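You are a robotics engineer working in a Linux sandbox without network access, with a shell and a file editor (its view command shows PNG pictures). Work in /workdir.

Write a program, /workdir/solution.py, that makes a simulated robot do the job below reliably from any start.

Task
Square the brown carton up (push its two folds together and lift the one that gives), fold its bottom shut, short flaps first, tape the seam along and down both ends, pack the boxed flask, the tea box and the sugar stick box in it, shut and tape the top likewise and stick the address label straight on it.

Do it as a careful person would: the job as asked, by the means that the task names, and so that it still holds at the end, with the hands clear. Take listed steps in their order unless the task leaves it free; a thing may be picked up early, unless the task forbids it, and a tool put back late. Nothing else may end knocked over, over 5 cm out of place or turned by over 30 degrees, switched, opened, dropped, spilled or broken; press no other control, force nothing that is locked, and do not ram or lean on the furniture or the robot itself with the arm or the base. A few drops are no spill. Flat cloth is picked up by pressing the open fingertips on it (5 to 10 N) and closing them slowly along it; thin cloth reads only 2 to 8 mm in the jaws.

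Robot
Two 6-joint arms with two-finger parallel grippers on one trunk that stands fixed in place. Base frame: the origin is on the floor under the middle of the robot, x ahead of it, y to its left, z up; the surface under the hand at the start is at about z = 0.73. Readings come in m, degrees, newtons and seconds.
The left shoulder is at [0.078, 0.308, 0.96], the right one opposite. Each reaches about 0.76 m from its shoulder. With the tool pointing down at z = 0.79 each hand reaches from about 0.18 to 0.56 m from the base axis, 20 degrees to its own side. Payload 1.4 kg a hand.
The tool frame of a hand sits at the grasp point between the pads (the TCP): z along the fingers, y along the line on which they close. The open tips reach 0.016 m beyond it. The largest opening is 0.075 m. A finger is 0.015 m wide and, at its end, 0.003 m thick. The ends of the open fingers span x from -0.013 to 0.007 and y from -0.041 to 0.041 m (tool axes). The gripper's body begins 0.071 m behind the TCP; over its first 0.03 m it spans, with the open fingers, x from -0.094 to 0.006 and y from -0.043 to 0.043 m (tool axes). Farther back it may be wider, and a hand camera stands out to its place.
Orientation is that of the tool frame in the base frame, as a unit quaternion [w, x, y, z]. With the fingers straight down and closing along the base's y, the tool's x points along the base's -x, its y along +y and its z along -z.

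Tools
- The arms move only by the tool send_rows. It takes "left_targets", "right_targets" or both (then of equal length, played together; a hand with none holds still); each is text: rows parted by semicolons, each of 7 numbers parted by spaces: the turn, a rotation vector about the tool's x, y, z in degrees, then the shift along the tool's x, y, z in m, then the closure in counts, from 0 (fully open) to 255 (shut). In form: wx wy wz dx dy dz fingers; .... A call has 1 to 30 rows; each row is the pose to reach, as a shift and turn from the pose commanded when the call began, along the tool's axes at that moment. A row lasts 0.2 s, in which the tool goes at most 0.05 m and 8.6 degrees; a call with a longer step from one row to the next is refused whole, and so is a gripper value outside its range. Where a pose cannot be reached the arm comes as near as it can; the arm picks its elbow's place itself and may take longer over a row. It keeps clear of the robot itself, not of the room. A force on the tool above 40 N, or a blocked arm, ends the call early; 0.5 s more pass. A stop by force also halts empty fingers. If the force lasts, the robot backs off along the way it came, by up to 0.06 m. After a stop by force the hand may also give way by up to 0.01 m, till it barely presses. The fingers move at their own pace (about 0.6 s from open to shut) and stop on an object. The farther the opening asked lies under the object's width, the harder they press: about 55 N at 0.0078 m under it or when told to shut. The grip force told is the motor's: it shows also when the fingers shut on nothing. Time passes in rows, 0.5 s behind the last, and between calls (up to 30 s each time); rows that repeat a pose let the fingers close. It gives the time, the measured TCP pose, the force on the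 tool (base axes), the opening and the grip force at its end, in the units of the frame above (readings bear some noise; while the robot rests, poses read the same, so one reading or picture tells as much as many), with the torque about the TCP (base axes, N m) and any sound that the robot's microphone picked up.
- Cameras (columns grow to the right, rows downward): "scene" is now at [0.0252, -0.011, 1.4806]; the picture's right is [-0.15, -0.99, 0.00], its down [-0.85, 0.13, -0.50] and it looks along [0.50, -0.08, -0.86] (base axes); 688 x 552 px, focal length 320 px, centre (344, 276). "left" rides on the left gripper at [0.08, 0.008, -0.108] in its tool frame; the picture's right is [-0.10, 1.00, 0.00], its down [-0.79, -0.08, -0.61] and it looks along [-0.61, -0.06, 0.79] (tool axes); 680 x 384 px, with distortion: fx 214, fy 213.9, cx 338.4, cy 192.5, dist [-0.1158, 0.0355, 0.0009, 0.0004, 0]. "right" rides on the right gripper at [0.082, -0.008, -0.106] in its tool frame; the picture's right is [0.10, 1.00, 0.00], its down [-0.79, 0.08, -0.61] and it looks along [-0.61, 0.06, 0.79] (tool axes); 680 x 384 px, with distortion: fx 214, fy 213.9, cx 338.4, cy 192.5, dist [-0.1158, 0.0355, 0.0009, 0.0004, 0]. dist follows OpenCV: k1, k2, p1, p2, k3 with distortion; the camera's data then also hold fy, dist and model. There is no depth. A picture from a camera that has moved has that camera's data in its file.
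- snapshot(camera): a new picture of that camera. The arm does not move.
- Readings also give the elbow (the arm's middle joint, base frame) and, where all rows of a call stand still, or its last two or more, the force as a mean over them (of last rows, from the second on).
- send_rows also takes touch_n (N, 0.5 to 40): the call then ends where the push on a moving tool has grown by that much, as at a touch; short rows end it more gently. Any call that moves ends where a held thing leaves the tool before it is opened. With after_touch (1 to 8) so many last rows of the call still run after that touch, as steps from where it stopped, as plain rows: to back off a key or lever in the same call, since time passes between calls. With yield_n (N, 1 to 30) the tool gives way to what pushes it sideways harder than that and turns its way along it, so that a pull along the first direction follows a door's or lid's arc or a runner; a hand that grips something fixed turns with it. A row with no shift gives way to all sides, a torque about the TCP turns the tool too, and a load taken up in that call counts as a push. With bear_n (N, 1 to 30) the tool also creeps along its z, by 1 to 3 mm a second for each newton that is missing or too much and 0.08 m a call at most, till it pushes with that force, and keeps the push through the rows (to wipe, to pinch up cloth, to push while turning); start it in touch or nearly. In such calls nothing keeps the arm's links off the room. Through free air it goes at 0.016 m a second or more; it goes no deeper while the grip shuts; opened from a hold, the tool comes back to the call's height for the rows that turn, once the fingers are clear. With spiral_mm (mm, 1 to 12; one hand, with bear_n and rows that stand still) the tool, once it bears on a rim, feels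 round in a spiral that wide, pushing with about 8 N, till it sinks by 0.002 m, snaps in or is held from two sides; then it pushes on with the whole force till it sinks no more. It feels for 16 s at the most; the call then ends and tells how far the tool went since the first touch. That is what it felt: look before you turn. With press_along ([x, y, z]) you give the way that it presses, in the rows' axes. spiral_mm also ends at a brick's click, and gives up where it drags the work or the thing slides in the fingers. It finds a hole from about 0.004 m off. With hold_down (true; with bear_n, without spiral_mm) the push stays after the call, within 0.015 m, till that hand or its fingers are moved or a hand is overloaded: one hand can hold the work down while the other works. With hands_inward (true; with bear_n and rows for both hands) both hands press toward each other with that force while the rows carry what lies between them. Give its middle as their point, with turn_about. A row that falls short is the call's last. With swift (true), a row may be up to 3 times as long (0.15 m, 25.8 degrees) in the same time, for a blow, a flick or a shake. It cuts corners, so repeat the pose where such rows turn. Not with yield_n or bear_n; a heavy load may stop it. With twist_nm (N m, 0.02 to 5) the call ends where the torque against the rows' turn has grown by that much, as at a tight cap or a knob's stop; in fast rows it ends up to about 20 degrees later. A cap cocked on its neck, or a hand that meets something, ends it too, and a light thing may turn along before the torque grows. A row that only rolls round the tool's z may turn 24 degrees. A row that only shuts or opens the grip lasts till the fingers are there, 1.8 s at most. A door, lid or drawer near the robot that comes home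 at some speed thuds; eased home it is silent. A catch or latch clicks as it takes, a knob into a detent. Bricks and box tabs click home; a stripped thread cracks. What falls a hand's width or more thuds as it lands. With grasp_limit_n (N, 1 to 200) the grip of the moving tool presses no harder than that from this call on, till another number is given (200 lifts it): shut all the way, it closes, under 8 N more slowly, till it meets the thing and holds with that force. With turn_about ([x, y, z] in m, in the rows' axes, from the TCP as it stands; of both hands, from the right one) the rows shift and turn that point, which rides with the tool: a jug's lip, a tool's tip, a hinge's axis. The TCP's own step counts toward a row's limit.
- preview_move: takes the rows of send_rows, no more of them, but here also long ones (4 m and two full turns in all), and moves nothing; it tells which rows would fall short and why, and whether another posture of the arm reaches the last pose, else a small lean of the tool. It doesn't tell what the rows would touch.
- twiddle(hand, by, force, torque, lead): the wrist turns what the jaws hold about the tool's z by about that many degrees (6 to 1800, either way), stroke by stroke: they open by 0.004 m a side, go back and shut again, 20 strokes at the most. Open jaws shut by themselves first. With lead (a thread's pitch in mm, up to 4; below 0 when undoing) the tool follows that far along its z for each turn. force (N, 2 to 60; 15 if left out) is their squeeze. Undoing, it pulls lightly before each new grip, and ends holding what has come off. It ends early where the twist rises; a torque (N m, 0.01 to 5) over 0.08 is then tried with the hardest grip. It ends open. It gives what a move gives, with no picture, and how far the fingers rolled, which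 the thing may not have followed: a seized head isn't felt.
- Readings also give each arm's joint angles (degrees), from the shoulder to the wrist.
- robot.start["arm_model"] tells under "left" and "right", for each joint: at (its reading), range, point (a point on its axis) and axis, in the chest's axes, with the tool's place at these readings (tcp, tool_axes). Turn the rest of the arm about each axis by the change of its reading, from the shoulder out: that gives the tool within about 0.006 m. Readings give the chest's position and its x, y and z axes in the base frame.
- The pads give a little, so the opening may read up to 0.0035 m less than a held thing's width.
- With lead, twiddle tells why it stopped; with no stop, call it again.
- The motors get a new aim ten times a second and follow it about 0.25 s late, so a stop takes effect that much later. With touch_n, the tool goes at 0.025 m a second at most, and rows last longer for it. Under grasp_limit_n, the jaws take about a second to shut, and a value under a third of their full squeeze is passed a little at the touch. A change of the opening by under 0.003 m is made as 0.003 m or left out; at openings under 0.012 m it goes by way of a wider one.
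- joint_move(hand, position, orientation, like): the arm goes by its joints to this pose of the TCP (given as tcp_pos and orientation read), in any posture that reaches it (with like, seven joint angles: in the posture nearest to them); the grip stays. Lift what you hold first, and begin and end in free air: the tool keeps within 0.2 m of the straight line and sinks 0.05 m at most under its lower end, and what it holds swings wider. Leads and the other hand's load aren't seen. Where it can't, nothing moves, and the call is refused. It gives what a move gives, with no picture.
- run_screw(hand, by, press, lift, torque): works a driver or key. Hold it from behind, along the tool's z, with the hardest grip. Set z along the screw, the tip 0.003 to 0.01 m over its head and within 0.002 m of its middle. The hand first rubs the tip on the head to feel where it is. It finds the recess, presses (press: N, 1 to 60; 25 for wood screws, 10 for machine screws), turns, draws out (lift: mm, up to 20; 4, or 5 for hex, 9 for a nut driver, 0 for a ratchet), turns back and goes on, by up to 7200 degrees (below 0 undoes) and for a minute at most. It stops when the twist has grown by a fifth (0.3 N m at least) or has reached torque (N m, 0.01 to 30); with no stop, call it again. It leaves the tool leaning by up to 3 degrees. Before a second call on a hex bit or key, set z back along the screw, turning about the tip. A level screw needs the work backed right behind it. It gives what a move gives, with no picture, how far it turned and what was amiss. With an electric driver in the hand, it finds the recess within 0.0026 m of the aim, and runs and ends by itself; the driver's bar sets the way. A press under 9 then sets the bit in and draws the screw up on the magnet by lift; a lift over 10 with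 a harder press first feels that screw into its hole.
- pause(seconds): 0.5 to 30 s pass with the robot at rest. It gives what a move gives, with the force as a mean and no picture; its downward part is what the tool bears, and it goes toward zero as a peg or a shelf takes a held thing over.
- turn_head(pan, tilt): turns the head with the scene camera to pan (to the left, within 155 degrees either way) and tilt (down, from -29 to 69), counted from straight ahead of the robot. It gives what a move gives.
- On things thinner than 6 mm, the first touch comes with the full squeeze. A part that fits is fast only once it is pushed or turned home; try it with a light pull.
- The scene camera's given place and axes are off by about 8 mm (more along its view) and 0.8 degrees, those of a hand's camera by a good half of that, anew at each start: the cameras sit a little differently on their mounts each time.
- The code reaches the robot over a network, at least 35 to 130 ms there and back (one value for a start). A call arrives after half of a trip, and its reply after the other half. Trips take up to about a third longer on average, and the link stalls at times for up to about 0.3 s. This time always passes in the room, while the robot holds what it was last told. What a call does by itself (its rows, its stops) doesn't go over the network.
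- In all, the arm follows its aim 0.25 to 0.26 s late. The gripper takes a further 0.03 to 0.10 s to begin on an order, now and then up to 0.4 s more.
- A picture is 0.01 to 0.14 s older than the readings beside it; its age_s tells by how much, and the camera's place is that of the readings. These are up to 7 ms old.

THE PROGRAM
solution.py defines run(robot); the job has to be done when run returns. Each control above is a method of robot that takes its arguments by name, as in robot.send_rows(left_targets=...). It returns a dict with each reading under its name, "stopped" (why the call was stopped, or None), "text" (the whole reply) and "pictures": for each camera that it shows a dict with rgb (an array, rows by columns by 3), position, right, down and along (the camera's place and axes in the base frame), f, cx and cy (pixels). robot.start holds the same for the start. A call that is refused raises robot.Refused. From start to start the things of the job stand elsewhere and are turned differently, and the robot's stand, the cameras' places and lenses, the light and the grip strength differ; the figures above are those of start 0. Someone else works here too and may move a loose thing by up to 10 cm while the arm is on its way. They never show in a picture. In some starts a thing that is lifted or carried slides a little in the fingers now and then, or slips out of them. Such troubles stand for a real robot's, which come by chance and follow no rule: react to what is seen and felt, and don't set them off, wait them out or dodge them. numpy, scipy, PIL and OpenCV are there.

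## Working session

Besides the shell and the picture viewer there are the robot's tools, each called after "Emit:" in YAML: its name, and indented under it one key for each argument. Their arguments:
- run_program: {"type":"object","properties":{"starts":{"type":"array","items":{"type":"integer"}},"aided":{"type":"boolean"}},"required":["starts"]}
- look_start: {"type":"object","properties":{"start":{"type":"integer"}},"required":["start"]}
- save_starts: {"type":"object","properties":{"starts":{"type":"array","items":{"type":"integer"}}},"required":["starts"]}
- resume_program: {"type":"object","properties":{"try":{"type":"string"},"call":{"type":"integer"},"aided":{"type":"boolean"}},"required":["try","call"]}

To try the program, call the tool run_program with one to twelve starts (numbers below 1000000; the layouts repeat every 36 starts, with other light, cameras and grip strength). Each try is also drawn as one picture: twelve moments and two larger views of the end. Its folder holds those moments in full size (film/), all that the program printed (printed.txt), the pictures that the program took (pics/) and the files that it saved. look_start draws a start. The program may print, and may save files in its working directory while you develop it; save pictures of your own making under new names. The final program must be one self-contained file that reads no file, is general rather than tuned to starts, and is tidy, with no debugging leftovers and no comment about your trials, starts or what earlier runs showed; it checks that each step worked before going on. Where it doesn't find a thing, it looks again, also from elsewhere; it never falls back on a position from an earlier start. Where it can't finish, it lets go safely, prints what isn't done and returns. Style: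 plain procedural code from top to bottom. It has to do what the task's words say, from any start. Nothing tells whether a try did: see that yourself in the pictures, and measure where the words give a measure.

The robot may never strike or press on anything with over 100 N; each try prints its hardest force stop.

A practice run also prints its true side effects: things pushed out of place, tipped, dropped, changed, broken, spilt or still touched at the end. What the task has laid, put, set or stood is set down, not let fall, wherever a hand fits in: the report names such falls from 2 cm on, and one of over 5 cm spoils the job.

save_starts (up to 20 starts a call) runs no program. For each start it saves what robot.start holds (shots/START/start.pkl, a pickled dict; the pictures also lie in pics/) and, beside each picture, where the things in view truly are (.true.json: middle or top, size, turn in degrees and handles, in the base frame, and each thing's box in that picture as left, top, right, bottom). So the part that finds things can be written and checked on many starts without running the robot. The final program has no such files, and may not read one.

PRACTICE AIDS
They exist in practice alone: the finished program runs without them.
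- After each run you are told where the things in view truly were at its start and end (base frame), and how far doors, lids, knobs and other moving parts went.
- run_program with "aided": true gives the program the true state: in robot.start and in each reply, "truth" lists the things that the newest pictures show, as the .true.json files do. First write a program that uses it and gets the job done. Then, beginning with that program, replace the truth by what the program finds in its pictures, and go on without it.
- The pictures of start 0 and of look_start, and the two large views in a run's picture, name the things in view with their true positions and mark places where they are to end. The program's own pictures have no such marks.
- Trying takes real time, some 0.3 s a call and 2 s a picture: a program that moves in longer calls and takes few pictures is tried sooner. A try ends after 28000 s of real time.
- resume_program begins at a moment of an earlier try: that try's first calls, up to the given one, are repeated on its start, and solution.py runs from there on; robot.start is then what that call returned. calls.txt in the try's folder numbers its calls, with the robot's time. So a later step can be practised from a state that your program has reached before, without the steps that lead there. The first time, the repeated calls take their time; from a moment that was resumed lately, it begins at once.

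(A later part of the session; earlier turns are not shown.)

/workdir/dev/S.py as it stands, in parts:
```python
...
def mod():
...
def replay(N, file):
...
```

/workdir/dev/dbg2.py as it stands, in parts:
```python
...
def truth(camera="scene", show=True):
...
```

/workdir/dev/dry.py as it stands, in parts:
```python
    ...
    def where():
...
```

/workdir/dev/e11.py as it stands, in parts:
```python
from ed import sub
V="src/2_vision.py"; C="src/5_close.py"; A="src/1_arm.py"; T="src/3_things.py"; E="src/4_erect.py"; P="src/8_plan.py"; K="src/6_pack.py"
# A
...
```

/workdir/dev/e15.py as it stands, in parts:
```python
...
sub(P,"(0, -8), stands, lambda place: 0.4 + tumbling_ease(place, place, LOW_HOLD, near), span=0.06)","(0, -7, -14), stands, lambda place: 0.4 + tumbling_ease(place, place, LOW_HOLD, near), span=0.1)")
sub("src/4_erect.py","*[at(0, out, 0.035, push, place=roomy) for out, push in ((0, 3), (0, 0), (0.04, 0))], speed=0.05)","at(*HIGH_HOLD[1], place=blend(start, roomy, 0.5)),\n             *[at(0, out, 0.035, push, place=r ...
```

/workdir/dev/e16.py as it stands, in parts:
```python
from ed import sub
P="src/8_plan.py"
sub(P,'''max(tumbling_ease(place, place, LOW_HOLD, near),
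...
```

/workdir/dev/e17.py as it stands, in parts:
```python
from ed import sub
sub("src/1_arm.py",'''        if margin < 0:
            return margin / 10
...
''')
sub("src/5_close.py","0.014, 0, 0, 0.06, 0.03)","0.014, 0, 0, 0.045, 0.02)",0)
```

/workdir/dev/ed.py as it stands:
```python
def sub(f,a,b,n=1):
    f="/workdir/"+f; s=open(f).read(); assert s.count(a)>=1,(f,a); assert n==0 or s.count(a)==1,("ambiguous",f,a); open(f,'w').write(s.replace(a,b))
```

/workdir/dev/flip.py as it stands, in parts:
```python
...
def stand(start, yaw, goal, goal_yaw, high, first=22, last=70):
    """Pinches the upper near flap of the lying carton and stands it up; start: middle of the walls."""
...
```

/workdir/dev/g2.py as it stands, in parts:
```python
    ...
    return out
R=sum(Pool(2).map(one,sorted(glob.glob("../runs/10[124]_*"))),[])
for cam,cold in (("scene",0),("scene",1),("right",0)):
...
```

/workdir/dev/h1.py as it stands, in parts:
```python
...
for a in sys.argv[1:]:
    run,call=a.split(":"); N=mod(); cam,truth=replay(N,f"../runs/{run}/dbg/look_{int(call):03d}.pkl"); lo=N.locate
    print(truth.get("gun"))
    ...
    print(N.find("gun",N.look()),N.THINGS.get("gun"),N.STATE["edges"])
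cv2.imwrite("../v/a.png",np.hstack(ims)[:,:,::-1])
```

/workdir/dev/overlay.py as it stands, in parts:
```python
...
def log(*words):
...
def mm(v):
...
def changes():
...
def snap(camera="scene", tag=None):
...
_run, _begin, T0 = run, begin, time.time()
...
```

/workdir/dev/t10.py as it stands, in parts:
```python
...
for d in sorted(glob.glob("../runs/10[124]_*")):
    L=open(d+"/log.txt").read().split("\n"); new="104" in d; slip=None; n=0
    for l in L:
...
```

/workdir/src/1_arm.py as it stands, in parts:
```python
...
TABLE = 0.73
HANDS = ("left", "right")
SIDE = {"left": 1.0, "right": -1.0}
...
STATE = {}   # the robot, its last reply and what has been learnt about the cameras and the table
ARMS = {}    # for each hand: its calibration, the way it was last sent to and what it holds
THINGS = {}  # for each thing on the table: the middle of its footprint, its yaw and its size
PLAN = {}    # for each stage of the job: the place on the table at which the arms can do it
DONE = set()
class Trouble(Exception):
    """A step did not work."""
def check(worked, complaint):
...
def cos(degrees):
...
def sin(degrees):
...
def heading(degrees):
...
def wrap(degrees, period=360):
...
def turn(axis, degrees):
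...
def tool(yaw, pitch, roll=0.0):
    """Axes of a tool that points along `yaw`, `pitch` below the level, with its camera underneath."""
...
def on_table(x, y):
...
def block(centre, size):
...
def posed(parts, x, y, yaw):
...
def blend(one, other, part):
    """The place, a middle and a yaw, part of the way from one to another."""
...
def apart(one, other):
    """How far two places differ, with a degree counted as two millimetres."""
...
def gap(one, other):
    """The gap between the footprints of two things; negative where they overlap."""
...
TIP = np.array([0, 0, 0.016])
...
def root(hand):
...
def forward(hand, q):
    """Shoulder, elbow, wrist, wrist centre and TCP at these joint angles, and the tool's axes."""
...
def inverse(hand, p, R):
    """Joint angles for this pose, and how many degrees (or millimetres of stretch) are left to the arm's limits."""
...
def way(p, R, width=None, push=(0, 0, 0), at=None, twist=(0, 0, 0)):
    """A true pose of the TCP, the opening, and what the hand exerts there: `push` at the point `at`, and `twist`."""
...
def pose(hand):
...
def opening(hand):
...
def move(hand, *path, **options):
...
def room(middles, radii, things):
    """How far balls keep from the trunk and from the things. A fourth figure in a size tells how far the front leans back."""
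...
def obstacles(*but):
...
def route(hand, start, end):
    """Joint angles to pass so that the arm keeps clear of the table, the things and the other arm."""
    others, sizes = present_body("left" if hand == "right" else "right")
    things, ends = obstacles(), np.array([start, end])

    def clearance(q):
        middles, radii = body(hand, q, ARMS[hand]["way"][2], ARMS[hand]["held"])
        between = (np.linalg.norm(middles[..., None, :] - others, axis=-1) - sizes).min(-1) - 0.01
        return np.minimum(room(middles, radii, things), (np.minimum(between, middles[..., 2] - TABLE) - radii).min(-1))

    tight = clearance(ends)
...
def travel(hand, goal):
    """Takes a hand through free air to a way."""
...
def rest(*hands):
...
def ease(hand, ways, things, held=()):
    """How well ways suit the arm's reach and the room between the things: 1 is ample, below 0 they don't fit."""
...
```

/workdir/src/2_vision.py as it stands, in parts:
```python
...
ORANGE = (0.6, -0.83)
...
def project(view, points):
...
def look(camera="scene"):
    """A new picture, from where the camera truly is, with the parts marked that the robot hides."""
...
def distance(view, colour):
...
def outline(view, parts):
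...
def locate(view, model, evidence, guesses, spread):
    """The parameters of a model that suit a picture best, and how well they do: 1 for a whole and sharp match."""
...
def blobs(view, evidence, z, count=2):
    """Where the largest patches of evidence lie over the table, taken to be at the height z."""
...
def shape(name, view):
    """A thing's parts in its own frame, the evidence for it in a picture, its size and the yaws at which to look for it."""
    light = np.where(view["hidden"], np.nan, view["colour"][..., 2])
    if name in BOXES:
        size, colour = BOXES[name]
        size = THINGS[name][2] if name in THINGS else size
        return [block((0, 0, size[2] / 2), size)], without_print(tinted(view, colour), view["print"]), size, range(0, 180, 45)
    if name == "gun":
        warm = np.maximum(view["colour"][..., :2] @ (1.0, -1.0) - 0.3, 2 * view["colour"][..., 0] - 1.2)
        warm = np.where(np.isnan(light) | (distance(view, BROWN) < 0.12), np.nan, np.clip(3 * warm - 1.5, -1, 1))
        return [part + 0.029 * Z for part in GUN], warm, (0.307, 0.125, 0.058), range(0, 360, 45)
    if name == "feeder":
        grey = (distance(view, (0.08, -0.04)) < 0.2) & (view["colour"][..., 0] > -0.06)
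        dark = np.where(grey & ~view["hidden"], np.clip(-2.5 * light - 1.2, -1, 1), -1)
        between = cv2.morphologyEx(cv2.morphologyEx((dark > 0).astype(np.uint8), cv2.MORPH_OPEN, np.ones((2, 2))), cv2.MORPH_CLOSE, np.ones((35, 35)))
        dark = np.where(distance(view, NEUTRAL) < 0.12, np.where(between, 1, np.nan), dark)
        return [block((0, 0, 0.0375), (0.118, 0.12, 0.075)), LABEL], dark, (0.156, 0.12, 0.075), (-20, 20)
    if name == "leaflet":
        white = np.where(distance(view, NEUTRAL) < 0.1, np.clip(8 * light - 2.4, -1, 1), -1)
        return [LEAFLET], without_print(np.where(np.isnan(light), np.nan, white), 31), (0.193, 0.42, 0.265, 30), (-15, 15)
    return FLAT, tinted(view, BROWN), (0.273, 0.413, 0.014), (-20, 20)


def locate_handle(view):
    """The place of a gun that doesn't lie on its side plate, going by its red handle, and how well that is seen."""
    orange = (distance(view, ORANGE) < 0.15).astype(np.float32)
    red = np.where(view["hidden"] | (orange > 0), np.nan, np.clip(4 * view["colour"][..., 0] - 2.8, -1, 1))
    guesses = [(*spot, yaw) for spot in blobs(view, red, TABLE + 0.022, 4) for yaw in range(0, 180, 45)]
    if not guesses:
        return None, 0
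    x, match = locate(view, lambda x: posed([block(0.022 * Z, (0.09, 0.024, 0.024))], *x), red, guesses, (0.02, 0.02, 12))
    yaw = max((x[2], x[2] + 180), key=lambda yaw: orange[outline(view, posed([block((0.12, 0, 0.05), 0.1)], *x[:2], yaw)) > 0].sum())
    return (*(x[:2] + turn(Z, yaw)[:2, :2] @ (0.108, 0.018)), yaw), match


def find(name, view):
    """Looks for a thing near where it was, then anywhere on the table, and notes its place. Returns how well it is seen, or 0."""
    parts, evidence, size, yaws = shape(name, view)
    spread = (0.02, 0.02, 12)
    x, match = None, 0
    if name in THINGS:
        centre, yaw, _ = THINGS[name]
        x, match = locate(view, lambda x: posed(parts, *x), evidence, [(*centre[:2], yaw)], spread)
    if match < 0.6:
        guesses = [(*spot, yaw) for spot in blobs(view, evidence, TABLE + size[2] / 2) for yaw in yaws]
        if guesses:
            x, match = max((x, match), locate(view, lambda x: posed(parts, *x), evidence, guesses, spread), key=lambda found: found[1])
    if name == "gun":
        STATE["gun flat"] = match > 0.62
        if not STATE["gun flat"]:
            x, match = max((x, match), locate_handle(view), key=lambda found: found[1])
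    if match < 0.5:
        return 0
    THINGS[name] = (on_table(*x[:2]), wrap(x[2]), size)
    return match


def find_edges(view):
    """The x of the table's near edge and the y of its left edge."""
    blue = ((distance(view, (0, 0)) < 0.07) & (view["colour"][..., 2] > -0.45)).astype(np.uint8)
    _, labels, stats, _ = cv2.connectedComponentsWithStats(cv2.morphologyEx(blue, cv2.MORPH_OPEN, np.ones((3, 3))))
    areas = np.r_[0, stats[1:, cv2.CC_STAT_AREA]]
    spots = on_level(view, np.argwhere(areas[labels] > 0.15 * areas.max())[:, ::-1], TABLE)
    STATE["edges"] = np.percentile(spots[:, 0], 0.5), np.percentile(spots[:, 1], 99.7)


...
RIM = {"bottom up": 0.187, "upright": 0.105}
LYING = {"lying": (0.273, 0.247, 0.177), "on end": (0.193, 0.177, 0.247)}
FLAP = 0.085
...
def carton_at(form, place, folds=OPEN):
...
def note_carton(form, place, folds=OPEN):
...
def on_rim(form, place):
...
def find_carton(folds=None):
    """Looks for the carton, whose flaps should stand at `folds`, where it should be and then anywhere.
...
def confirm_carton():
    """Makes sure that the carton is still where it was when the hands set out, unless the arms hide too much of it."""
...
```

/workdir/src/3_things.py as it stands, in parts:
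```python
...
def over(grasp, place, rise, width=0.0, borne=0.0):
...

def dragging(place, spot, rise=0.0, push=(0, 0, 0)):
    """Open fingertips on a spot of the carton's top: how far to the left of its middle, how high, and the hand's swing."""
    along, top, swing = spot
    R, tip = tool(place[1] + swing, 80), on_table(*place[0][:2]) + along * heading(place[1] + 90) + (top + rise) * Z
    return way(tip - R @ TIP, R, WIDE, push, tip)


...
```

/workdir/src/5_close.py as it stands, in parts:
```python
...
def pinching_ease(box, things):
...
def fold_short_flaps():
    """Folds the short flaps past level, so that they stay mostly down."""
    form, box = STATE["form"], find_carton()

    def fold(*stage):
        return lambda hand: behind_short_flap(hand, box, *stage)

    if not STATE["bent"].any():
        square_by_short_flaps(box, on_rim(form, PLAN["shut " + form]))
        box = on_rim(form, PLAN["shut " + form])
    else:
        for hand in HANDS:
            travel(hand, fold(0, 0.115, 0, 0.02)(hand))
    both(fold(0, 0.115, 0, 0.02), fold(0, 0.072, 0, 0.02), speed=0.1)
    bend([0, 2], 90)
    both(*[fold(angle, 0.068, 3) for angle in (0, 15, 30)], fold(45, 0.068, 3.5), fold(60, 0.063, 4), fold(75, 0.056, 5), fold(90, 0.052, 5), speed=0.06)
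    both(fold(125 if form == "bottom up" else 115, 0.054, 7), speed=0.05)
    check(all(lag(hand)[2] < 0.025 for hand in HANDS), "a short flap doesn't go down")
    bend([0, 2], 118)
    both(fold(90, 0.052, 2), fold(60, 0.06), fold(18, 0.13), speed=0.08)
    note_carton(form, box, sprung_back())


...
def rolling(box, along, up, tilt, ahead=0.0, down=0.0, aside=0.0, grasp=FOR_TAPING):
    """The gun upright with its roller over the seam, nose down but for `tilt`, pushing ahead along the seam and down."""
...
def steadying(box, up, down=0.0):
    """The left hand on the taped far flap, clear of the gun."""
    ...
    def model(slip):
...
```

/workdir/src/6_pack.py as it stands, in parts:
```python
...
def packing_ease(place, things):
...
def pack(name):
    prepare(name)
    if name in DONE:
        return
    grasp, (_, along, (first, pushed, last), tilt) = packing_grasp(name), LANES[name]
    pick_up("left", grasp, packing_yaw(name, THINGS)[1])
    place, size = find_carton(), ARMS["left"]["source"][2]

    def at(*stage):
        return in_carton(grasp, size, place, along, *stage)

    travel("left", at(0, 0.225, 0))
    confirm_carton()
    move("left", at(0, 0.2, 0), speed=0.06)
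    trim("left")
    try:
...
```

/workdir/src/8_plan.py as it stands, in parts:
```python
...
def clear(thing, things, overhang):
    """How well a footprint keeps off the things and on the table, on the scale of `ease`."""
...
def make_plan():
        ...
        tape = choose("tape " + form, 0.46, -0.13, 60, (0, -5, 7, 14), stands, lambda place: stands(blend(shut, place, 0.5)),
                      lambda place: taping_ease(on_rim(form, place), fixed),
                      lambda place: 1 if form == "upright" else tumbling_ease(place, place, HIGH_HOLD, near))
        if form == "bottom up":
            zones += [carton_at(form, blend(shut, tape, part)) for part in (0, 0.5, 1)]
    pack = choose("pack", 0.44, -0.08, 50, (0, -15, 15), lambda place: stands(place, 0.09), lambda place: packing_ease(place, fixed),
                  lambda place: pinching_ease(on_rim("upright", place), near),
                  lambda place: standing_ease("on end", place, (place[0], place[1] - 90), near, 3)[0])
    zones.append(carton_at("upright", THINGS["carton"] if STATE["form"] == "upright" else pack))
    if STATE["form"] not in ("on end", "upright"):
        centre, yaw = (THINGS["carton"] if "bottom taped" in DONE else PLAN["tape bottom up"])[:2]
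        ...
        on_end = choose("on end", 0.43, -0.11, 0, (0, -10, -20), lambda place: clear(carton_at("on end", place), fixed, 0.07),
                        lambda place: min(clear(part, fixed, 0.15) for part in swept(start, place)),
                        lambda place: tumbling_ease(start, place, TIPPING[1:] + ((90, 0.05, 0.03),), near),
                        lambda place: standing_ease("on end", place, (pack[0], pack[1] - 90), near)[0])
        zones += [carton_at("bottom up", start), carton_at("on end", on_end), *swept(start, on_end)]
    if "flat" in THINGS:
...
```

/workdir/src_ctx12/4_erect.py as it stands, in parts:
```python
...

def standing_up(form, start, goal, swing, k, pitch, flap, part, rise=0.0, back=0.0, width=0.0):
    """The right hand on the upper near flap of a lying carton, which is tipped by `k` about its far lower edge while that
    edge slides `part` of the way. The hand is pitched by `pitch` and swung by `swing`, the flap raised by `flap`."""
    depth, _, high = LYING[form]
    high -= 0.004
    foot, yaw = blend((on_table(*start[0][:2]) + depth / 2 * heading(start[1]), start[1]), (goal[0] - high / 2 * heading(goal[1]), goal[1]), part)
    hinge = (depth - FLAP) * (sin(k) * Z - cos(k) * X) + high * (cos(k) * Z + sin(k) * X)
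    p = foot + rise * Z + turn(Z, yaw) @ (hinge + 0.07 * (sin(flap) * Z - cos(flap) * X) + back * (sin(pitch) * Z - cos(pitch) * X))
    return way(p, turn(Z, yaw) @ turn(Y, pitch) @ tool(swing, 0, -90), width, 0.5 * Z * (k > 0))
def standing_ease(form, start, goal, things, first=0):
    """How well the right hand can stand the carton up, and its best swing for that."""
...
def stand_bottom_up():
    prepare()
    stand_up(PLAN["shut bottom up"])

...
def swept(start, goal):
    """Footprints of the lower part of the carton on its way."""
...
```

View /workdir/v/a.png

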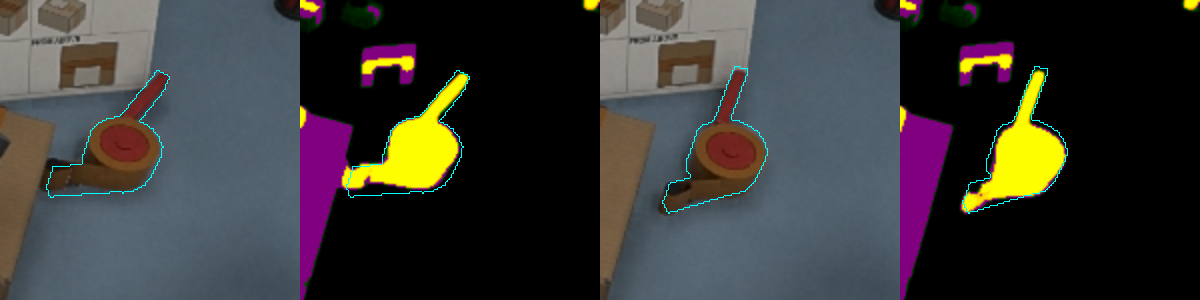

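```bash
cd /workdir/dev; export OMP_NUM_THREADS=1 OPENBLAS_NUM_THREADS=1; cp /tmp/2v.py ../src/2_vision.py; python3 - <<'E'
from ed import *
s=open("/workdir/src/2_vision.py").read()
a=s.index("def locate_handle"); b=s.index("def find_edges")
s=s[:a]+'''def locate_handle(view):
    """The gun's place going by its red handle alone, which shows however the gun lies, and how well that is seen."""
    orange = (distance(view, ORANGE) < 0.2).astype(np.float32)
    red = np.where(view["hidden"] | (orange > 0), np.nan, np.clip(4 * view["colour"][..., 0] - 2.8, -1, 1))
    found = [(None, 0)]
    for spot in blobs(view, red, TABLE + 0.022, 4):
        x, match = locate(view, lambda x: posed([block(0.022 * Z, (0.09, 0.024, 0.024))], *x), red, [(*spot, yaw) for yaw in range(0, 180, 45)], (0.02, 0.02, 12))
        roll, yaw = max((orange[outline(view, posed([block((0.12, 0, 0.05), 0.1)], *x[:2], yaw)) > 0].sum(), yaw) for yaw in (x[2], x[2] + 180))
        found.append(((*(x[:2] + turn(Z, yaw)[:2, :2] @ (0.108, 0.018)), yaw), match * (roll > 20)))
    return max(found, key=lambda option: option[1])


def find(name, view):
    """Looks for a thing near where it was, then anywhere on the table, and notes its place. Returns how well it is seen, or 0."""
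    parts, evidence, size, yaws = shape(name, view)

    def near(guesses):
        return locate(view, lambda x: posed(parts, *x), evidence, guesses, (0.02, 0.02, 12)) if guesses else (None, 0)

    x, match = near([(*THINGS[name][0][:2], THINGS[name][1])] if name in THINGS else [])
    if name == "gun":
        handle, seen = locate_handle(view) if match < 0.68 else (None, 0)
        x, match = max((x, match), near([handle] * (handle is not None)), key=lambda found: found[1])
        STATE["gun flat"] = match > 0.62
        if not STATE["gun flat"] and seen > 0.5:
            x, match = handle, seen
    elif match < 0.6:
        x, match = max((x, match), near([(*spot, yaw) for spot in blobs(view, evidence, TABLE + size[2] / 2) for yaw in yaws]), key=lambda found: found[1])
    if match < 0.5:
        return 0
    THINGS[name] = (on_table(*x[:2]), wrap(x[2]), size)
    return match


'''+s[b:]
s=s.replace("warm, (0.307, 0.125, 0.058), range(0, 360, 45)","warm, (0.307, 0.125, 0.058), ()")
open("/workdir/src/2_vision.py","w").write(s)
E
python3 g2.py
```

```text
scene 0 73 / 73 match [0.76 0.78 0.79] mean [0.7 3.5 2.2] sd [1.5 2.8 1. ]
scene 1 90 / 93 match [0.77 0.78 0.79] mean [1.  2.9 1.9] sd [1.7 2.8 1.1]
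    102_start34:463 0.83 False 90 [139. -46.  -7.]
    104_start19:379 0.68 False 0 [ 38. -97. -81.]
    104_start8:609 0.00 False 0 [0 0 0]
right 0 85 / 89 match [0.68 0.72 0.76] mean [1.1 3.3 1. ] sd [6.4 2.9 1. ]
    101_start7:099 0.67 True 0 [32.  4.  2.]
    102_start30:143 0.78 False 0 [51. -2.  2.]
    102_start30:462 0.65 True 0 [31. 10.  2.]
    104_start19:402 0.00 False 0 [0 0 0]
```

```bash
cd /workdir/dev; export OMP_NUM_THREADS=1 OPENBLAS_NUM_THREADS=1; cat > h2.py <<'E'
from S import *
import sys
ims=[]
for a in sys.argv[1:]:
    run,call=a.split(":"); N=mod(); cam,truth=replay(N,f"../runs/{run}/dbg/look_{int(call):03d}.pkl"); lo=N.locate; v=N.look(cam); t=truth["gun"]; N.THINGS.pop("gun",None)
    c=N.project(v,np.array(t["centre"])).astype(int); W=np.s_[max(c[1]-70,0):max(c[1]-70,0)+140,c[0]-70:c[0]+70]; im=cv2.resize(v["rgb"][W],None,fx=2.5,fy=2.5); E=[]
    def locate(view,model,ev,g,*r):
        x,m=lo(view,model,ev,g,*r); print(a,np.round(x*[1000,1000,1],0),round(m,2)); E.append(ev)
        cv2.drawContours(im,cv2.findContours(cv2.resize(N.outline(view,model(x))[W],None,fx=2.5,fy=2.5,interpolation=0),cv2.RETR_LIST,1)[0],-1,(0,255,255),1)
        return x,m
    N.locate=locate; print(N.find("gun",v),t["centre"],t["yaw"]); ev=E[0][W]
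    ims+=[im,cv2.resize(np.dstack([np.where(np.isnan(ev),128,(ev>0)*255),np.where(np.isnan(ev),0,(ev+1)*127),np.where(np.isnan(ev),128,0)]).astype(np.uint8),None,fx=2.5,fy=2.5)]
cv2.imwrite("../v/a.png",np.hstack(ims)[:,:,::-1])
E
python3 h2.py 102_start34:463 104_start19:379 104_start8:609
```

```text
102_start34:463 [ 460. -639.   47.] 0.81
102_start34:463 [ 585. -573.   45.] 0.83
102_start34:463 [ 897. -730.  141.] 0.37
102_start34:463 [ 982. -868.  134.] 0.17
102_start34:463 [ 626. -502.   45.] 0.28
0.83188534 [0.526, -0.565, 0.776] 52.0
104_start19:379 [ 614. -450.   49.] 0.68
104_start19:379 [ 906. -892.  133.] 0.44
104_start19:379 [ 595. -294.   61.] 0.39
0.6824152 [0.62, -0.448, 0.759] 130.0
104_start8:609 [ 455. -459.   54.] 0.45
104_start8:609 [ 999. -735.  146.] 0.36
104_start8:609 [ 547. -273.   50.] 0.37
0 [0.439, -0.469, 0.759] 75.0
```

View /workdir/v/a.png

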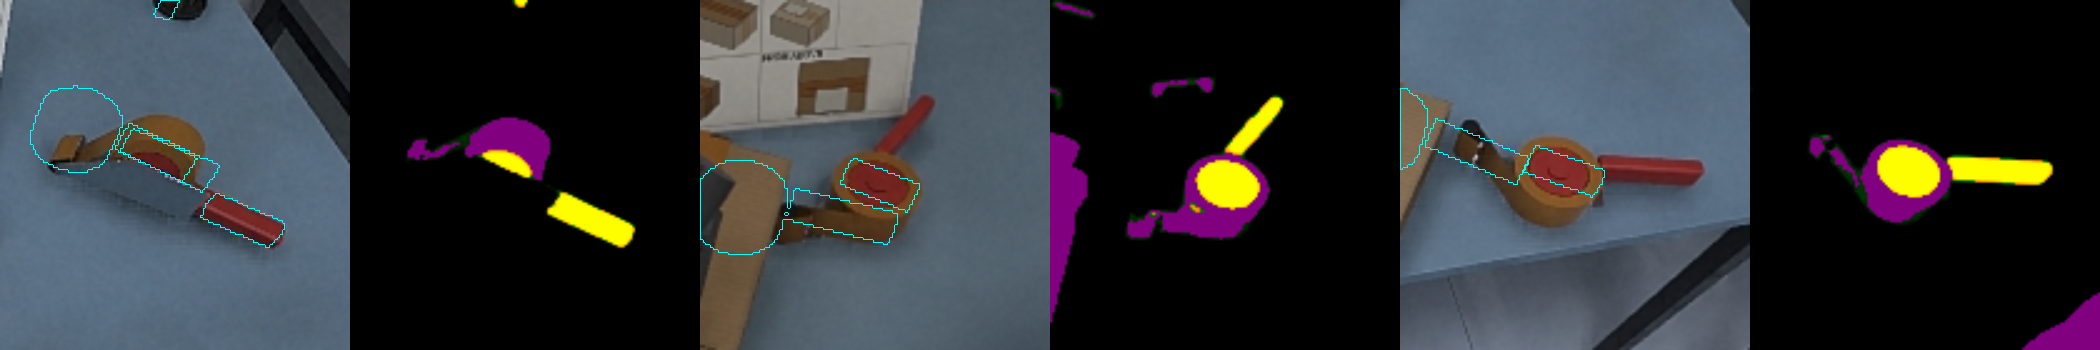

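```bash
cd /workdir/dev; export OMP_NUM_THREADS=1 OPENBLAS_NUM_THREADS=1; python3 - <<'E'
from ed import *
sub("src/2_vision.py","""    orange = (distance(view, ORANGE) < 0.2).astype(np.float32)
    red =""","""    orange = cv2.morphologyEx((distance(view, ORANGE) < 0.2).astype(np.uint8), cv2.MORPH_OPEN, np.ones((2, 2)))
    for contour in cv2.findContours(orange, cv2.RETR_EXTERNAL, cv2.CHAIN_APPROX_SIMPLE)[0]:
        cv2.fillConvexPoly(orange, cv2.convexHull(contour), 1)
    red =""")
E
python3 g2.py
```

```text
scene 0 73 / 73 match [0.76 0.78 0.79] mean [0.7 3.5 2.2] sd [1.5 2.8 1. ]
scene 1 93 / 93 match [0.74 0.78 0.79] mean [1.2 3.1 1.8] sd [1.9 3.1 1.2]
right 0 86 / 89 match [0.63 0.71 0.76] mean [1.3 3.3 1. ] sd [6.6 3.  1. ]
    101_start7:099 0.66 True 0 [34.  4.  2.]
    102_start30:462 0.65 True 0 [31. 10.  2.]
    104_start19:402 0.00 False 0 [0 0 0]
```

```bash
cd /workdir/dev; export OMP_NUM_THREADS=1 OPENBLAS_NUM_THREADS=1; python3 - <<'E'
from ed import *
sub("src/2_vision.py","warm, (0.307, 0.125, 0.058), ()","warm, (0.307, 0.125, 0.058), range(0, 360, 45)")
sub("src/2_vision.py","""    if name == "gun":
        handle, seen = locate_handle(view) if match < 0.68 else (None, 0)
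        x, match = max((x, match), near([handle] * (handle is not None)), key=lambda found: found[1])
        STATE["gun flat"] = match > 0.62
        if not STATE["gun flat"] and seen > 0.5:
            x, match = handle, seen
    elif match < 0.6:
        x, match = max((x, match), near([(*spot, yaw) for spot in blobs(view, evidence, TABLE + size[2] / 2) for yaw in yaws]), key=lambda found: found[1])
""","""    handle, seen = locate_handle(view) if name == "gun" and match < 0.68 else (None, 0)
    if seen > 0.5 or match < 0.6:
        guesses = [handle] if seen > 0.5 else [(*spot, yaw) for spot in blobs(view, evidence, TABLE + size[2] / 2) for yaw in yaws]
        x, match = max((x, match), near(guesses), key=lambda found: found[1])
    if name == "gun":
        STATE["gun flat"] = match > 0.62
        if not STATE["gun flat"] and seen > 0.5:
            x, match = handle, seen
""")
E
python3 g2.py; cat > t11.py <<'E'
from S import *
N=mod(); replay(N,"../runs/104_start19/dbg/look_312.pkl"); box=N.on_rim(N.STATE["form"],N.THINGS["carton"]); np.set_printoptions(precision=3,suppress=True)
w=N.rolling(box,0.1,0.012,42); g=N.over(N.FOR_TAPING,N.PLAN["gun"],0.075); N.joints=lambda h:N.inverse(h,*N.steadying(box,0.05)[:2])[0]
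q0=N.inverse("right",*w[:2])[0]; print(q0.round())
for k in range(8):
    q=[q0]
    for via in N.route("right",q0,N.inverse("right",*g[:2])[0]): q+=list(np.linspace(q[-1],via,40))
    P,A=N.forward("right",np.array(q)); m=[N.inverse("right",p,R) for p,R in zip(P[4],A)]; i=np.argmin([a[1] for a in m]); print(len(q)//40,round(m[i][1]),q[i].round(),m[i][0].round(),P[3][i]-N.root("right"))
E
python3 t11.py
```

```text
scene 0 73 / 73 match [0.76 0.78 0.79] mean [0.7 3.5 2.2] sd [1.5 2.8 1. ]
scene 1 93 / 93 match [0.74 0.78 0.79] mean [1.2 3.1 1.8] sd [1.9 3.1 1.2]
right 0 87 / 89 match [0.63 0.71 0.76] mean [1.3 3.3 1. ] sd [6.6 3.  1. ]
    101_start7:099 0.66 True 0 [34.  4.  2.]
    102_start30:462 0.65 True 0 [31. 10.  2.]
[ 57. -37. 141.  -3.  95. -42.]
3 16 [-39.  39.  65.  73. 100.  40.] [-39.  39.  65.  73. 100.  40.] [ 0.344 -0.275  0.133]
3 16 [-72.  33.  63.  73.  58.  45.] [-72.  33.  63.  73.  58.  45.] [ 0.13  -0.41   0.179]
3 23 [ 16. -64. 132. -27. 111. -16.] [ 16. -64. 132. -27. 111. -16.] [0.033 0.009 0.321]
3 25 [-47.  51.  71.  64.  76.  67.] [-47.  51.  71.  64.  76.  67.] [ 0.311 -0.335  0.012]
2 23 [ 26. -64. 141.   0. 110. -59.] [ 26. -64. 141.   0. 110. -59.] [0.071 0.035 0.246]
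3 25 [ 39. -62. 133.  -3.  91. -56.] [ 39. -62. 133.  -3.  91. -56.] [0.051 0.041 0.29 ]
3 15 [-68.  52.  52.  74.  74.  68.] [-68.  52.  52.  74.  74.  68.] [ 0.183 -0.446  0.091]
3 23 [ 60. -64. 143.  13. 120. -44.] [ 60. -64. 143.  13. 120. -44.] [0.043 0.076 0.218]
```

```bash
cd /workdir/dev; export OMP_NUM_THREADS=1 OPENBLAS_NUM_THREADS=1; python3 - <<'E'
from ed import *
sub("src/1_arm.py","""        return np.minimum(room(middles, radii, things), (np.minimum(between, middles[..., 2] - TABLE) - radii).min(-1))
""","""        ahead = ((middles[..., 6, :] - root(hand)) * (turn(Z, -SIDE[hand] * q[:, 0]) @ X)).sum(-1) - 0.06
        return np.min([room(middles, radii, things), (np.minimum(between, middles[..., 2] - TABLE) - radii).min(-1), ahead], axis=0)
""")
sub("src/1_arm.py",'''keeps clear of the table, the things and the other arm."""''','''keeps clear of the table, the things and the other arm, with its wrist ahead of its shoulder."""''')
sub("src/4_erect.py",'''def standing_up(form, start, goal, swing, k,''','''def foot_of(form, start, goal, part):
    """A lying carton's far lower edge, when that has slid this part of the way to where the carton is to stand."""
    depth, _, high = LYING[form]
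    return blend((on_table(*start[0][:2]) + depth / 2 * heading(start[1]), start[1]), (goal[0] - (high / 2 - 0.002) * heading(goal[1]), goal[1]), part)


def trail(form, start, goal):
    """Footprints of the lower part of the carton while it is stood up."""
    stages = [(*foot_of(form, start, goal, part), behind, ahead) for part, behind, ahead in ((0.15, 0.11, 0.05), (0.45, 0.08, 0.07), (0.8, 0.05, 0.1))]
    return [(foot + (ahead - behind) / 2 * heading(yaw), yaw, (ahead + behind, LYING[form][1], 0.075)) for foot, yaw, behind, ahead in stages]


def standing_up(form, start, goal, swing, k,''')
sub("src/4_erect.py","""    depth, _, high = LYING[form]
    high -= 0.004
    foot, yaw = blend((on_table(*start[0][:2]) + depth / 2 * heading(start[1]), start[1]), (goal[0] - high / 2 * heading(goal[1]), goal[1]), part)
    hinge = (depth - FLAP) * (sin(k) * Z - cos(k) * X) + high * (cos(k) * Z + sin(k) * X)
""","""    (depth, _, high), (foot, yaw) = LYING[form], foot_of(form, start, goal, part)
    hinge = (depth - FLAP) * (sin(k) * Z - cos(k) * X) + (high - 0.004) * (cos(k) * Z + sin(k) * X)
""")
E
python3 t11.py | cut -c1-120; cat > t12.py <<'E'
from S import *
import re
np.set_printoptions(precision=3,suppress=True)
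for d in sorted(glob.glob("../runs/10[124]_*")):
    N=mod(); L=open(d+"/log.txt").read(); out=[]
    for c,form in re.findall(r"\n(\d+) \d+s +carton stand_up:\d+ (lying|on end)",L):
        replay(N,f"{d}/dbg/look_{int(c):03d}.pkl"); goal=N.PLAN["shut bottom up"] if form=="lying" else (N.PLAN["pack"][0],N.PLAN["pack"][1]-90)
        out.append("%s %s"%(form,min((round(1000*N.gap(p,t)),n) for p in N.trail(form,N.THINGS["carton"],goal) for n,t in N.THINGS.items() if n!="carton")))
    for c in re.findall(r"\n(\d+) \d+s +carton pack:\d+",L)[:4]:
        replay(N,f"{d}/dbg/look_{int(c):03d}.pkl"); f=N.obstacles(*N.BOXES,"carton","gun"); out.append("%.1f(%d)"%(N.packing_ease(N.THINGS["carton"],f),1000*N.apart(N.THINGS["carton"],N.PLAN["pack"])))
    print(d[8:],*out)
E
python3 t12.py
```

```text
[ 57. -37. 141.  -3.  95. -42.]
3 16 [-39.  39.  65.  73. 100.  40.] [-39.  39.  65.  73. 100.  40.] [ 0.344 -0.275  0.133]
3 16 [-72.  33.  63.  73.  58.  45.] [-72.  33.  63.  73.  58.  45.] [ 0.13  -0.41   0.179]
2 25 [-47.  51.  71.  64.  76.  67.] [-47.  51.  71.  64.  76.  67.] [ 0.311 -0.335  0.012]
3 25 [-47.  51.  71.  64.  76.  67.] [-47.  51.  71.  64.  76.  67.] [ 0.311 -0.335  0.012]
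3 25 [-47.  51.  71.  64.  76.  67.] [-47.  51.  71.  64.  76.  67.] [ 0.311 -0.335  0.012]
3 19 [-51.  28.  66.  70.  85.  52.] [-51.  28.  66.  70.  85.  52.] [ 0.26  -0.323  0.203]
3 23 [ 60. -64. 143.  13. 120. -44.] [ 60. -64. 143.  13. 120. -44.] [0.043 0.076 0.218]
3 16 [-44.  42.  72.  73.  90.  44.] [-44.  42.  72.  73.  90.  44.] [ 0.314 -0.303  0.08 ]
101_start10 lying (117, 'feeder')
101_start19
101_start22 lying (106, 'feeder') on end (138, 'feeder') 1.0(31) 1.0(31) 1.0(31)
101_start4 lying (62, 'leaflet') on end (15, 'feeder') 1.0(17) 1.0(19) 1.0(20)
101_start5 lying (58, 'feeder') on end (58, 'feeder') 1.0(17) 1.0(17) 1.0(17)
101_start7 lying (95, 'leaflet') on end (47, 'flask') 1.0(15) 1.0(16) 1.0(16)
102_start0 lying (44, 'feeder') on end (4, 'feeder') 1.0(39) 1.0(43) 1.0(39)
102_start10 lying (44, 'feeder') on end (-24, 'feeder') 1.0(37) 1.0(33) 1.0(31) 1.0(31)
102_start11
102_start13 lying (31, 'feeder') lying (31, 'feeder') lying (32, 'feeder') lying (32, 'feeder') lying (31, 'feeder')
102_start19 lying (22, 'feeder')
102_start25 lying (57, 'leaflet') on end (85, 'feeder') 1.0(18) 1.0(18) 1.0(18)
102_start30 lying (20, 'feeder') on end (61, np.str_('tea')) 1.0(23) 1.0(22) 1.0(22)
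102_start34 lying (44, 'leaflet') on end (97, 'leaflet') 1.0(56) 1.0(56) 1.0(56)
102_start8 lying (119, 'feeder')
102_start9 lying (45, 'feeder') on end (69, np.str_('tea')) 1.0(15) 1.0(14) 1.0(14)
104_start0 lying (39, 'feeder')
104_start11 lying (7, 'feeder')
104_start13 lying (32, 'feeder') on end (-33, 'feeder') -12.8(198) -12.8(198) -12.8(198) -12.8(198)
104_start19 lying (13, 'feeder')
104_start8 lying (115, 'feeder') on end (102, 'gun') 1.0(21) 1.0(22) 1.0(23)
104_start9 lying (45, 'feeder') on end (31, np.str_('tea')) 1.0(14) 1.0(14) 1.0(14)
```

```bash
cd /workdir/dev; export OMP_NUM_THREADS=1 OPENBLAS_NUM_THREADS=1; python3 - <<'E'
from ed import *
sub("src/8_plan.py","""                        lambda place: min(clear(part, fixed, 0.15) for part in swept(start, place)),
""","""                        lambda place: min(clear(part, fixed, 0.15) for part in swept(start, place) + trail("on end", place, tipped)),
""")
sub("src/8_plan.py","""standing_ease("on end", place, (pack[0], pack[1] - 90), near)[0])
        zones += [carton_at("bottom up", start), carton_at("on end", on_end), *swept(start, on_end)]""","""standing_ease("on end", place, tipped, near)[0])
        zones += [carton_at("bottom up", start), carton_at("on end", on_end), *swept(start, on_end), *trail("on end", on_end, tipped)]""")
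sub("src/8_plan.py","""    zones.append(carton_at("upright", THINGS["carton"] if STATE["form"] == "upright" else pack))
""","""    tipped = (pack[0], pack[1] - 90)
    zones.append(carton_at("upright", THINGS["carton"] if STATE["form"] == "upright" else pack))
""")
E
cat > t13.py <<'E'
from S import *
N=mod(); replay(N,"../runs/104_start13/dbg/look_293.pkl"); f=N.obstacles(*N.BOXES,"carton","gun")
print(N.pinching_ease(N.on_rim("upright",N.THINGS["carton"]),f))
for form,yaw in (("upright",35),("upright",5),("upright",60),("bottom up",5)):
    print(form,yaw)
    for x in np.arange(.3,.6,.05): print("%.2f"%x," ".join("%3d/%-3d"%(max(N.pinching_ease(N.on_rim(form,(N.on_table(x,y),yaw)),[]),-9),max(-9,N.packing_ease((N.on_table(x,y),yaw),[]))) for y in np.arange(.1,-.31,-.05)))
E
python3 t13.py; time python3 dry.py 13 10 0 4
```

```text
-8.111375158045764
upright 35
0.30   1/1     1/1     0/1     0/1     0/1     0/0    -2/-2   -4/-6   -9/-9 
0.35   1/1     1/1     1/1     0/1     0/1     0/-1   -2/-3   -5/-7   -9/-9 
0.40   1/1     1/1     1/1     1/1     0/0     0/-2   -2/-6   -6/-9   -9/-9 
0.45   1/1     1/1     1/1     1/0     0/-2   -1/-5   -4/-8   -8/-9   -9/-9 
0.50   0/1     1/1     1/-1    1/-2    0/-5   -2/-8   -5/-9   -9/-9   -9/-9 
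0.55  -4/0    -2/-1   -1/-3    0/-6    0/-8   -4/-9   -8/-9   -9/-9   -9/-9 
upright 5
0.30   1/1     1/1     1/1     1/1     1/1     1/0     1/-2    0/-6   -2/-9 
0.35   1/1     1/1     1/1     1/1     1/1     1/-1    1/-4    0/-8   -3/-9 
0.40   1/1     1/1     1/1     1/1     1/-1    1/-3    1/-6    0/-9   -4/-9 
0.45   1/1     1/1     1/1     1/-1    1/-3    1/-6    1/-9   -2/-9   -6/-9 
0.50   1/1     1/0     1/-1    1/-4    1/-6    1/-9   -1/-9   -5/-9   -8/-9 
0.55   0/-2    1/-3    1/-5    1/-7    1/-9    0/-9   -4/-9   -7/-9   -9/-9 
upright 60
0.30  -1/1    -1/1    -2/1    -2/1    -2/1    -3/0    -6/-3   -9/-7   -9/-9 
0.35   0/1     0/1    -1/1    -1/1    -2/1    -3/-1   -7/-4   -9/-8   -9/-9 
0.40   0/1     0/1     0/1    -1/1    -3/0    -4/-3   -8/-6   -9/-9   -9/-9 
0.45  -2/1     0/1     0/1    -1/0    -2/-2   -6/-5   -9/-9   -9/-9   -9/-9 
0.50  -6/1    -4/1    -3/0    -2/-2   -4/-5   -8/-8   -9/-9   -9/-9   -9/-9 
0.55  -9/0    -9/-1   -7/-3   -6/-5   -6/-8   -9/-9   -9/-9   -9/-9   -9/-9 
bottom up 5
0.30   1/1     1/1     1/1     1/1     1/1     0/0     0/-2   -2/-6   -6/-9 
0.35   1/1     1/1     1/1     1/1     1/1     0/-1    0/-4   -3/-8   -7/-9 
0.40   1/1     1/1     1/1     1/1     1/-1    0/-3   -1/-6   -5/-9   -8/-9 
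0.45   1/1     1/1     1/1     1/-1    1/-3    0/-6   -3/-9   -6/-9   -9/-9 
0.50   0/1     1/0     1/-1    1/-4    0/-6   -2/-9   -5/-9   -9/-9   -9/-9 
0.55  -4/-2   -1/-3    0/-5    0/-7   -2/-9   -5/-9   -8/-9   -9/-9   -9/-9 
13 12s sLtLfLgRgRgRgR plan sqe4 pa1 sq(37 -20 15) sh(37 -14 5) ta(46 -14 60) on(31 -12 0) pa(38 -5 35); lab 0.8 
10 12s tLfLsRgRgRgRgR plan pa1 sq(36 -21 5) sh(37 -14 5) ta(46 -14 60) on(35 -14 0) pa(40 -5 35); lab 0.8 
0 7s sLfLtLgRgRgRgR plan pa0 sq(39 -24 5) sh(43 -12 5) ta(46 -14 60) on(39 -14 0) pa(40 -5 35); lab 0.8 
4 6s sLfLtLgRgRgRgR plan pa0 sq(39 -33 -15) sh(43 -12 5) ta(46 -14 60) on(41 -10 0) pa(40 -5 35); lab 0.3 pick_up:994 lhits sugar -1
real	0m20.041s
user	0m39.242s
sys	0m0.189s
```

```bash
cd /workdir/dev; export OMP_NUM_THREADS=1 OPENBLAS_NUM_THREADS=1; sed -n 62,100p ../src/1_arm.py; python3 - <<'E'
from ed import *
sub("src/3_things.py",'''def dragging(place, spot''','''def towing(box, hold, up, width=0.0):
    """A hand from above on a standing flap. The hold is the flap's number, the place along it, and the hand's swing and pitch."""
    flap, along, swing, pitch = hold
    outward = box[1] + 90 * (flap + 1)
    R, tip = tool(outward + swing, pitch), box[0] + turn(Z, outward) @ [(0.1218, 0.0868)[flap % 2], along, up]
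    return way(tip - R @ TIP, R, width)


def tow(place):
    """Draws the open carton by one of its flaps to a place, or as far toward it as one hold reaches."""
    start, things, goal = find_carton(), obstacles("carton"), on_rim(STATE["form"], place)

    def rating(option):
        hand, part, *hold = option
        return part + min(0.6, ease(hand, [towing(box, hold, up, 0.05) for box in (start, blend(start, goal, part)) for up in (0.055, 0.12)], things))

    hand, part, *hold = max(product(HANDS, (1, 0.6), range(4), (0, -0.045, 0.045), (-90, 90), (75, 62, 90, 110, 125)), key=rating)
    goal = blend(start, goal, part)
    travel(hand, towing(start, hold, 0.125, 0.06))
    confirm_carton()
    move(hand, towing(start, hold, 0.058, 0.06), speed=0.08)
    move(hand, towing(start, hold, 0.058), grasp_limit_n=40)
    check(opening(hand) > 0.0012, "a flap isn't in the jaws")
    move(hand, *[towing(blend(start, goal, part), hold, 0.06) for part in np.linspace(0.1, 1, 10)], speed=0.06, spin=20)
    note_carton(STATE["form"], goal)
    move(hand, *[towing(goal, hold, up, 0.04) for up in (0.06, 0.06, 0.06, 0.125)], speed=0.08)
    rest(hand)
    return find_carton()


def dragging(place, spot''')
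sub("src/6_pack.py","""    if name in DONE:
        return
""","""    if name in DONE:
        return
    for _ in range(2):
        if packing_ease(THINGS["carton"], obstacles("carton")) < 0 and apart(THINGS["carton"], PLAN["pack"]) > 0.03:
            tow(PLAN["pack"])
""")
sub("src/5_close.py","""    if not STATE["bent"].any():
        square_by""","""    if not STATE["bent"].any():
        if pinching_ease(box, obstacles("carton")) < -1:
            box = tow(PLAN["shut " + form])
        square_by""")
E
cat > t14.py <<'E'
from S import *
import re,time
for d in sorted(glob.glob("../runs/10[124]_*")):
    N=mod(); L=open(d+"/log.txt").read(); out=[]
    for c in re.findall(r"\n(\d+) \d+s +carton fold_short_flaps:\d+",L)[:4]:
        replay(N,f"{d}/dbg/look_{int(c):03d}.pkl"); out.append("%.1f"%N.pinching_ease(N.on_rim(N.STATE["form"],N.THINGS["carton"]),N.obstacles("carton")))
    for c in re.findall(r"\n(\d+) \d+s +carton pack:\d+",L)[:3]:
        replay(N,f"{d}/dbg/look_{int(c):03d}.pkl"); out.append("p%.1f"%N.packing_ease(N.THINGS["carton"],N.obstacles("carton")))
    if out: print(d[8:],*out,end="; ")
N=mod(); replay(N,"../runs/104_start13/dbg/look_293.pkl"); globals().update({k:v for k,v in N.__dict__.items() if k[0]!="_"})
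start=on_rim("upright",THINGS["carton"]); goal=on_rim("upright",PLAN["pack"]); things=obstacles("carton"); t=time.time()
def rating(option):
    hand, part, *hold = option
    return part + min(0.6, ease(hand, [towing(box, hold, up, 0.05) for box in (start, blend(start, goal, part)) for up in (0.055, 0.12)], things))
o=max(product(HANDS, (1, 0.6), range(4), (0, -0.045, 0.045), (-90, 90), (75, 62, 90, 110, 125)), key=rating); print(o,rating(o),time.time()-t)
E
python3 t14.py
```

```text
    return Rotation.from_matrix(axes).as_rotvec(degrees=True)


def tool(yaw, pitch, roll=0.0):
    """Axes of a tool that points along `yaw`, `pitch` below the level, with its camera underneath."""
    return turn(Z, yaw) @ turn(Y, pitch - 90) @ np.diag([-1.0, 1, -1]) @ turn(Z, roll)


def on_table(x, y):
    return np.array([x, y, TABLE])


def block(centre, size):
    return np.array([[x, y, z] for x in (-0.5, 0.5) for y in (-0.5, 0.5) for z in (-0.5, 0.5)]) * size + centre


def posed(parts, x, y, yaw):
    axes = turn(Z, yaw)
    return [on_table(x, y) + part @ axes.T for part in parts]


def blend(one, other, part):
    """The place, a middle and a yaw, part of the way from one to another."""
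    return one[0] + (other[0] - one[0]) * part, one[1] + (other[1] - one[1]) * part


def apart(one, other):
    """How far two places differ, with a degree counted as two millimetres."""
    return np.hypot(np.linalg.norm((one[0] - other[0])[:2]), 0.002 * wrap(one[1] - other[1], 180))


def gap(one, other):
    """The gap between the footprints of two things; negative where they overlap."""
    sides = [turn(Z, yaw)[:2, :2] for _, yaw, _ in (one, other)]
    normals = np.hstack(sides).T
    extent = sum(np.abs(normals @ axes) @ np.asarray(thing[2][:2]) / 2 for axes, thing in zip(sides, (one, other)))
    return (np.abs(normals @ (one[0] - other[0])[:2]) - extent).max()


101_start10 -1.9 -1.3 -1.1; 101_start22 0.2 1.0 p1.0 p1.0 p1.0; 101_start4 0.1 0.9 p1.0 p1.0 p1.0; 101_start5 0.2 1.0 p1.0 p1.0 p1.0; 101_start7 -0.2 1.0 p1.0 p1.0 p1.0; 102_start0 -0.0 1.0 p1.0 p1.0 p1.0; 102_start10 0.1 0.9 p1.0 p1.0 p1.0; 102_start19 0.6; 102_start25 0.6 1.0 p1.0 p1.0 p1.0; 102_start30 0.0 1.0 p1.0 p1.0 p1.0; 102_start34 -0.4 1.0 p1.0 p1.0 p1.0; 102_start9 -0.7 1.0 p1.0 p1.0 p1.0; 104_start0 0.5; 104_start11 0.8; 104_start13 -0.2 p-12.8 p-12.8 p-12.8; 104_start19 0.4; 104_start8 0.5 0.9 p1.0 p1.0 p1.0; 104_start9 -0.8 1.0 p1.0 p1.0 p1.0; ('right', 1, 0, 0, -90, 75) 1.6 0.30107951164245605
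```

```bash
cd /workdir; cat > dev/x5.py <<'E'
def experiment(robot):
    """practice only: lets things go on purpose in mid-travel, to exercise the recoveries"""
    G = globals()
    rng = np.random.default_rng(int(abs(robot.start["left_tcp_pos"][0] * 1e6 + robot.start["right_tcp_pos"][1] * 1e5)))
    left = {"gun": 4, "box": 2, "tow": 1}
    travel0, follow0, stand_up0 = G["travel"], G["follow"], G["stand_up"]

    def travel(hand, goal):
        kind = "gun" if ARMS[hand]["held"] and ARMS[hand]["grasp"][0] == "gun" else "box"
        far = np.linalg.norm(goal[0] - pose(hand)[0]) > 0.2
        if not (ARMS[hand]["held"] and opening(hand) > 0.015 and far and left[kind] and rng.random() < (0.5 if kind == "gun" else 0.35)):
            return travel0(hand, goal)
        left[kind] -= 1

        def cut(paths, **k):
            G["follow"] = follow0
            path = paths[hand]
            n = max(1, int(len(path) * rng.uniform(0.2, 1)))
            follow0({hand: path[:n]}, **k)
            follow0({hand: [(*path[n - 1][:2], opening(hand) + 0.03, np.zeros(6))] * 4})
            ARMS[hand]["held"] = []
            snap("scene", "forced")
            log("TROUBLE FORCED", ARMS[hand]["grasp"][0], n, len(path), changes())
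            raise Trouble("forced")
        G["follow"] = cut
        try:
            travel0(hand, goal)
        finally:
            G["follow"] = follow0

    def stand_up(goal):
        stand_up0(goal)
        if left["tow"] and STATE["form"] in RIM and (STATE["form"] == "upright" or rng.random() < 0.5):
            left["tow"] -= 1
            place = THINGS["carton"][0] + [rng.uniform(0, 0.06), -rng.uniform(0.08, 0.13), 0], THINGS["carton"][1] + rng.uniform(0, 25)
            log("TROUBLE FORCED tow", mm(place[0]), place[1])
            tow(place)

    G.update(travel=travel, stand_up=stand_up)
    _run(robot)
E
python3 dev/mk.py tries=8 ex=x5.py; cat dev/mk.py | head -30
```

```text
#!/usr/bin/env python3
"""mk.py [until=N] [snap=f1,f2] [resume=RUN:CALL] [ex=file] [clean] -> solution.py"""
import sys, glob, base64, zlib, py_compile
a = dict(x.split("=", 1) if "=" in x else (x, 1) for x in sys.argv[1:])
s = "".join(open(f).read() for f in sorted(glob.glob("/workdir/src/[0-9]_*.py")))
if "clean" not in a:
    res = None
    if "resume" in a:
        run, call = a["resume"].split(":")
        res = (int(call), base64.b64encode(zlib.compress(open(f"/workdir/runs/{run}/dbg/ck_{call}.pkl", "rb").read())).decode())
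    s += "\nTRIES, UNTIL, SNAP, KEEP, RESUME = %d, %d, %r, True, %r\n" % (int(a.get("tries", 6)), int(a.get("until", 99)), a.get("snap", "").split(","), res)
    s += open("/workdir/dev/overlay.py").read()
    if "ex" in a: s += open("/workdir/dev/" + a["ex"]).read()
open("/workdir/solution.py", "w").write(s); py_compile.compile("/workdir/solution.py", doraise=True)
```

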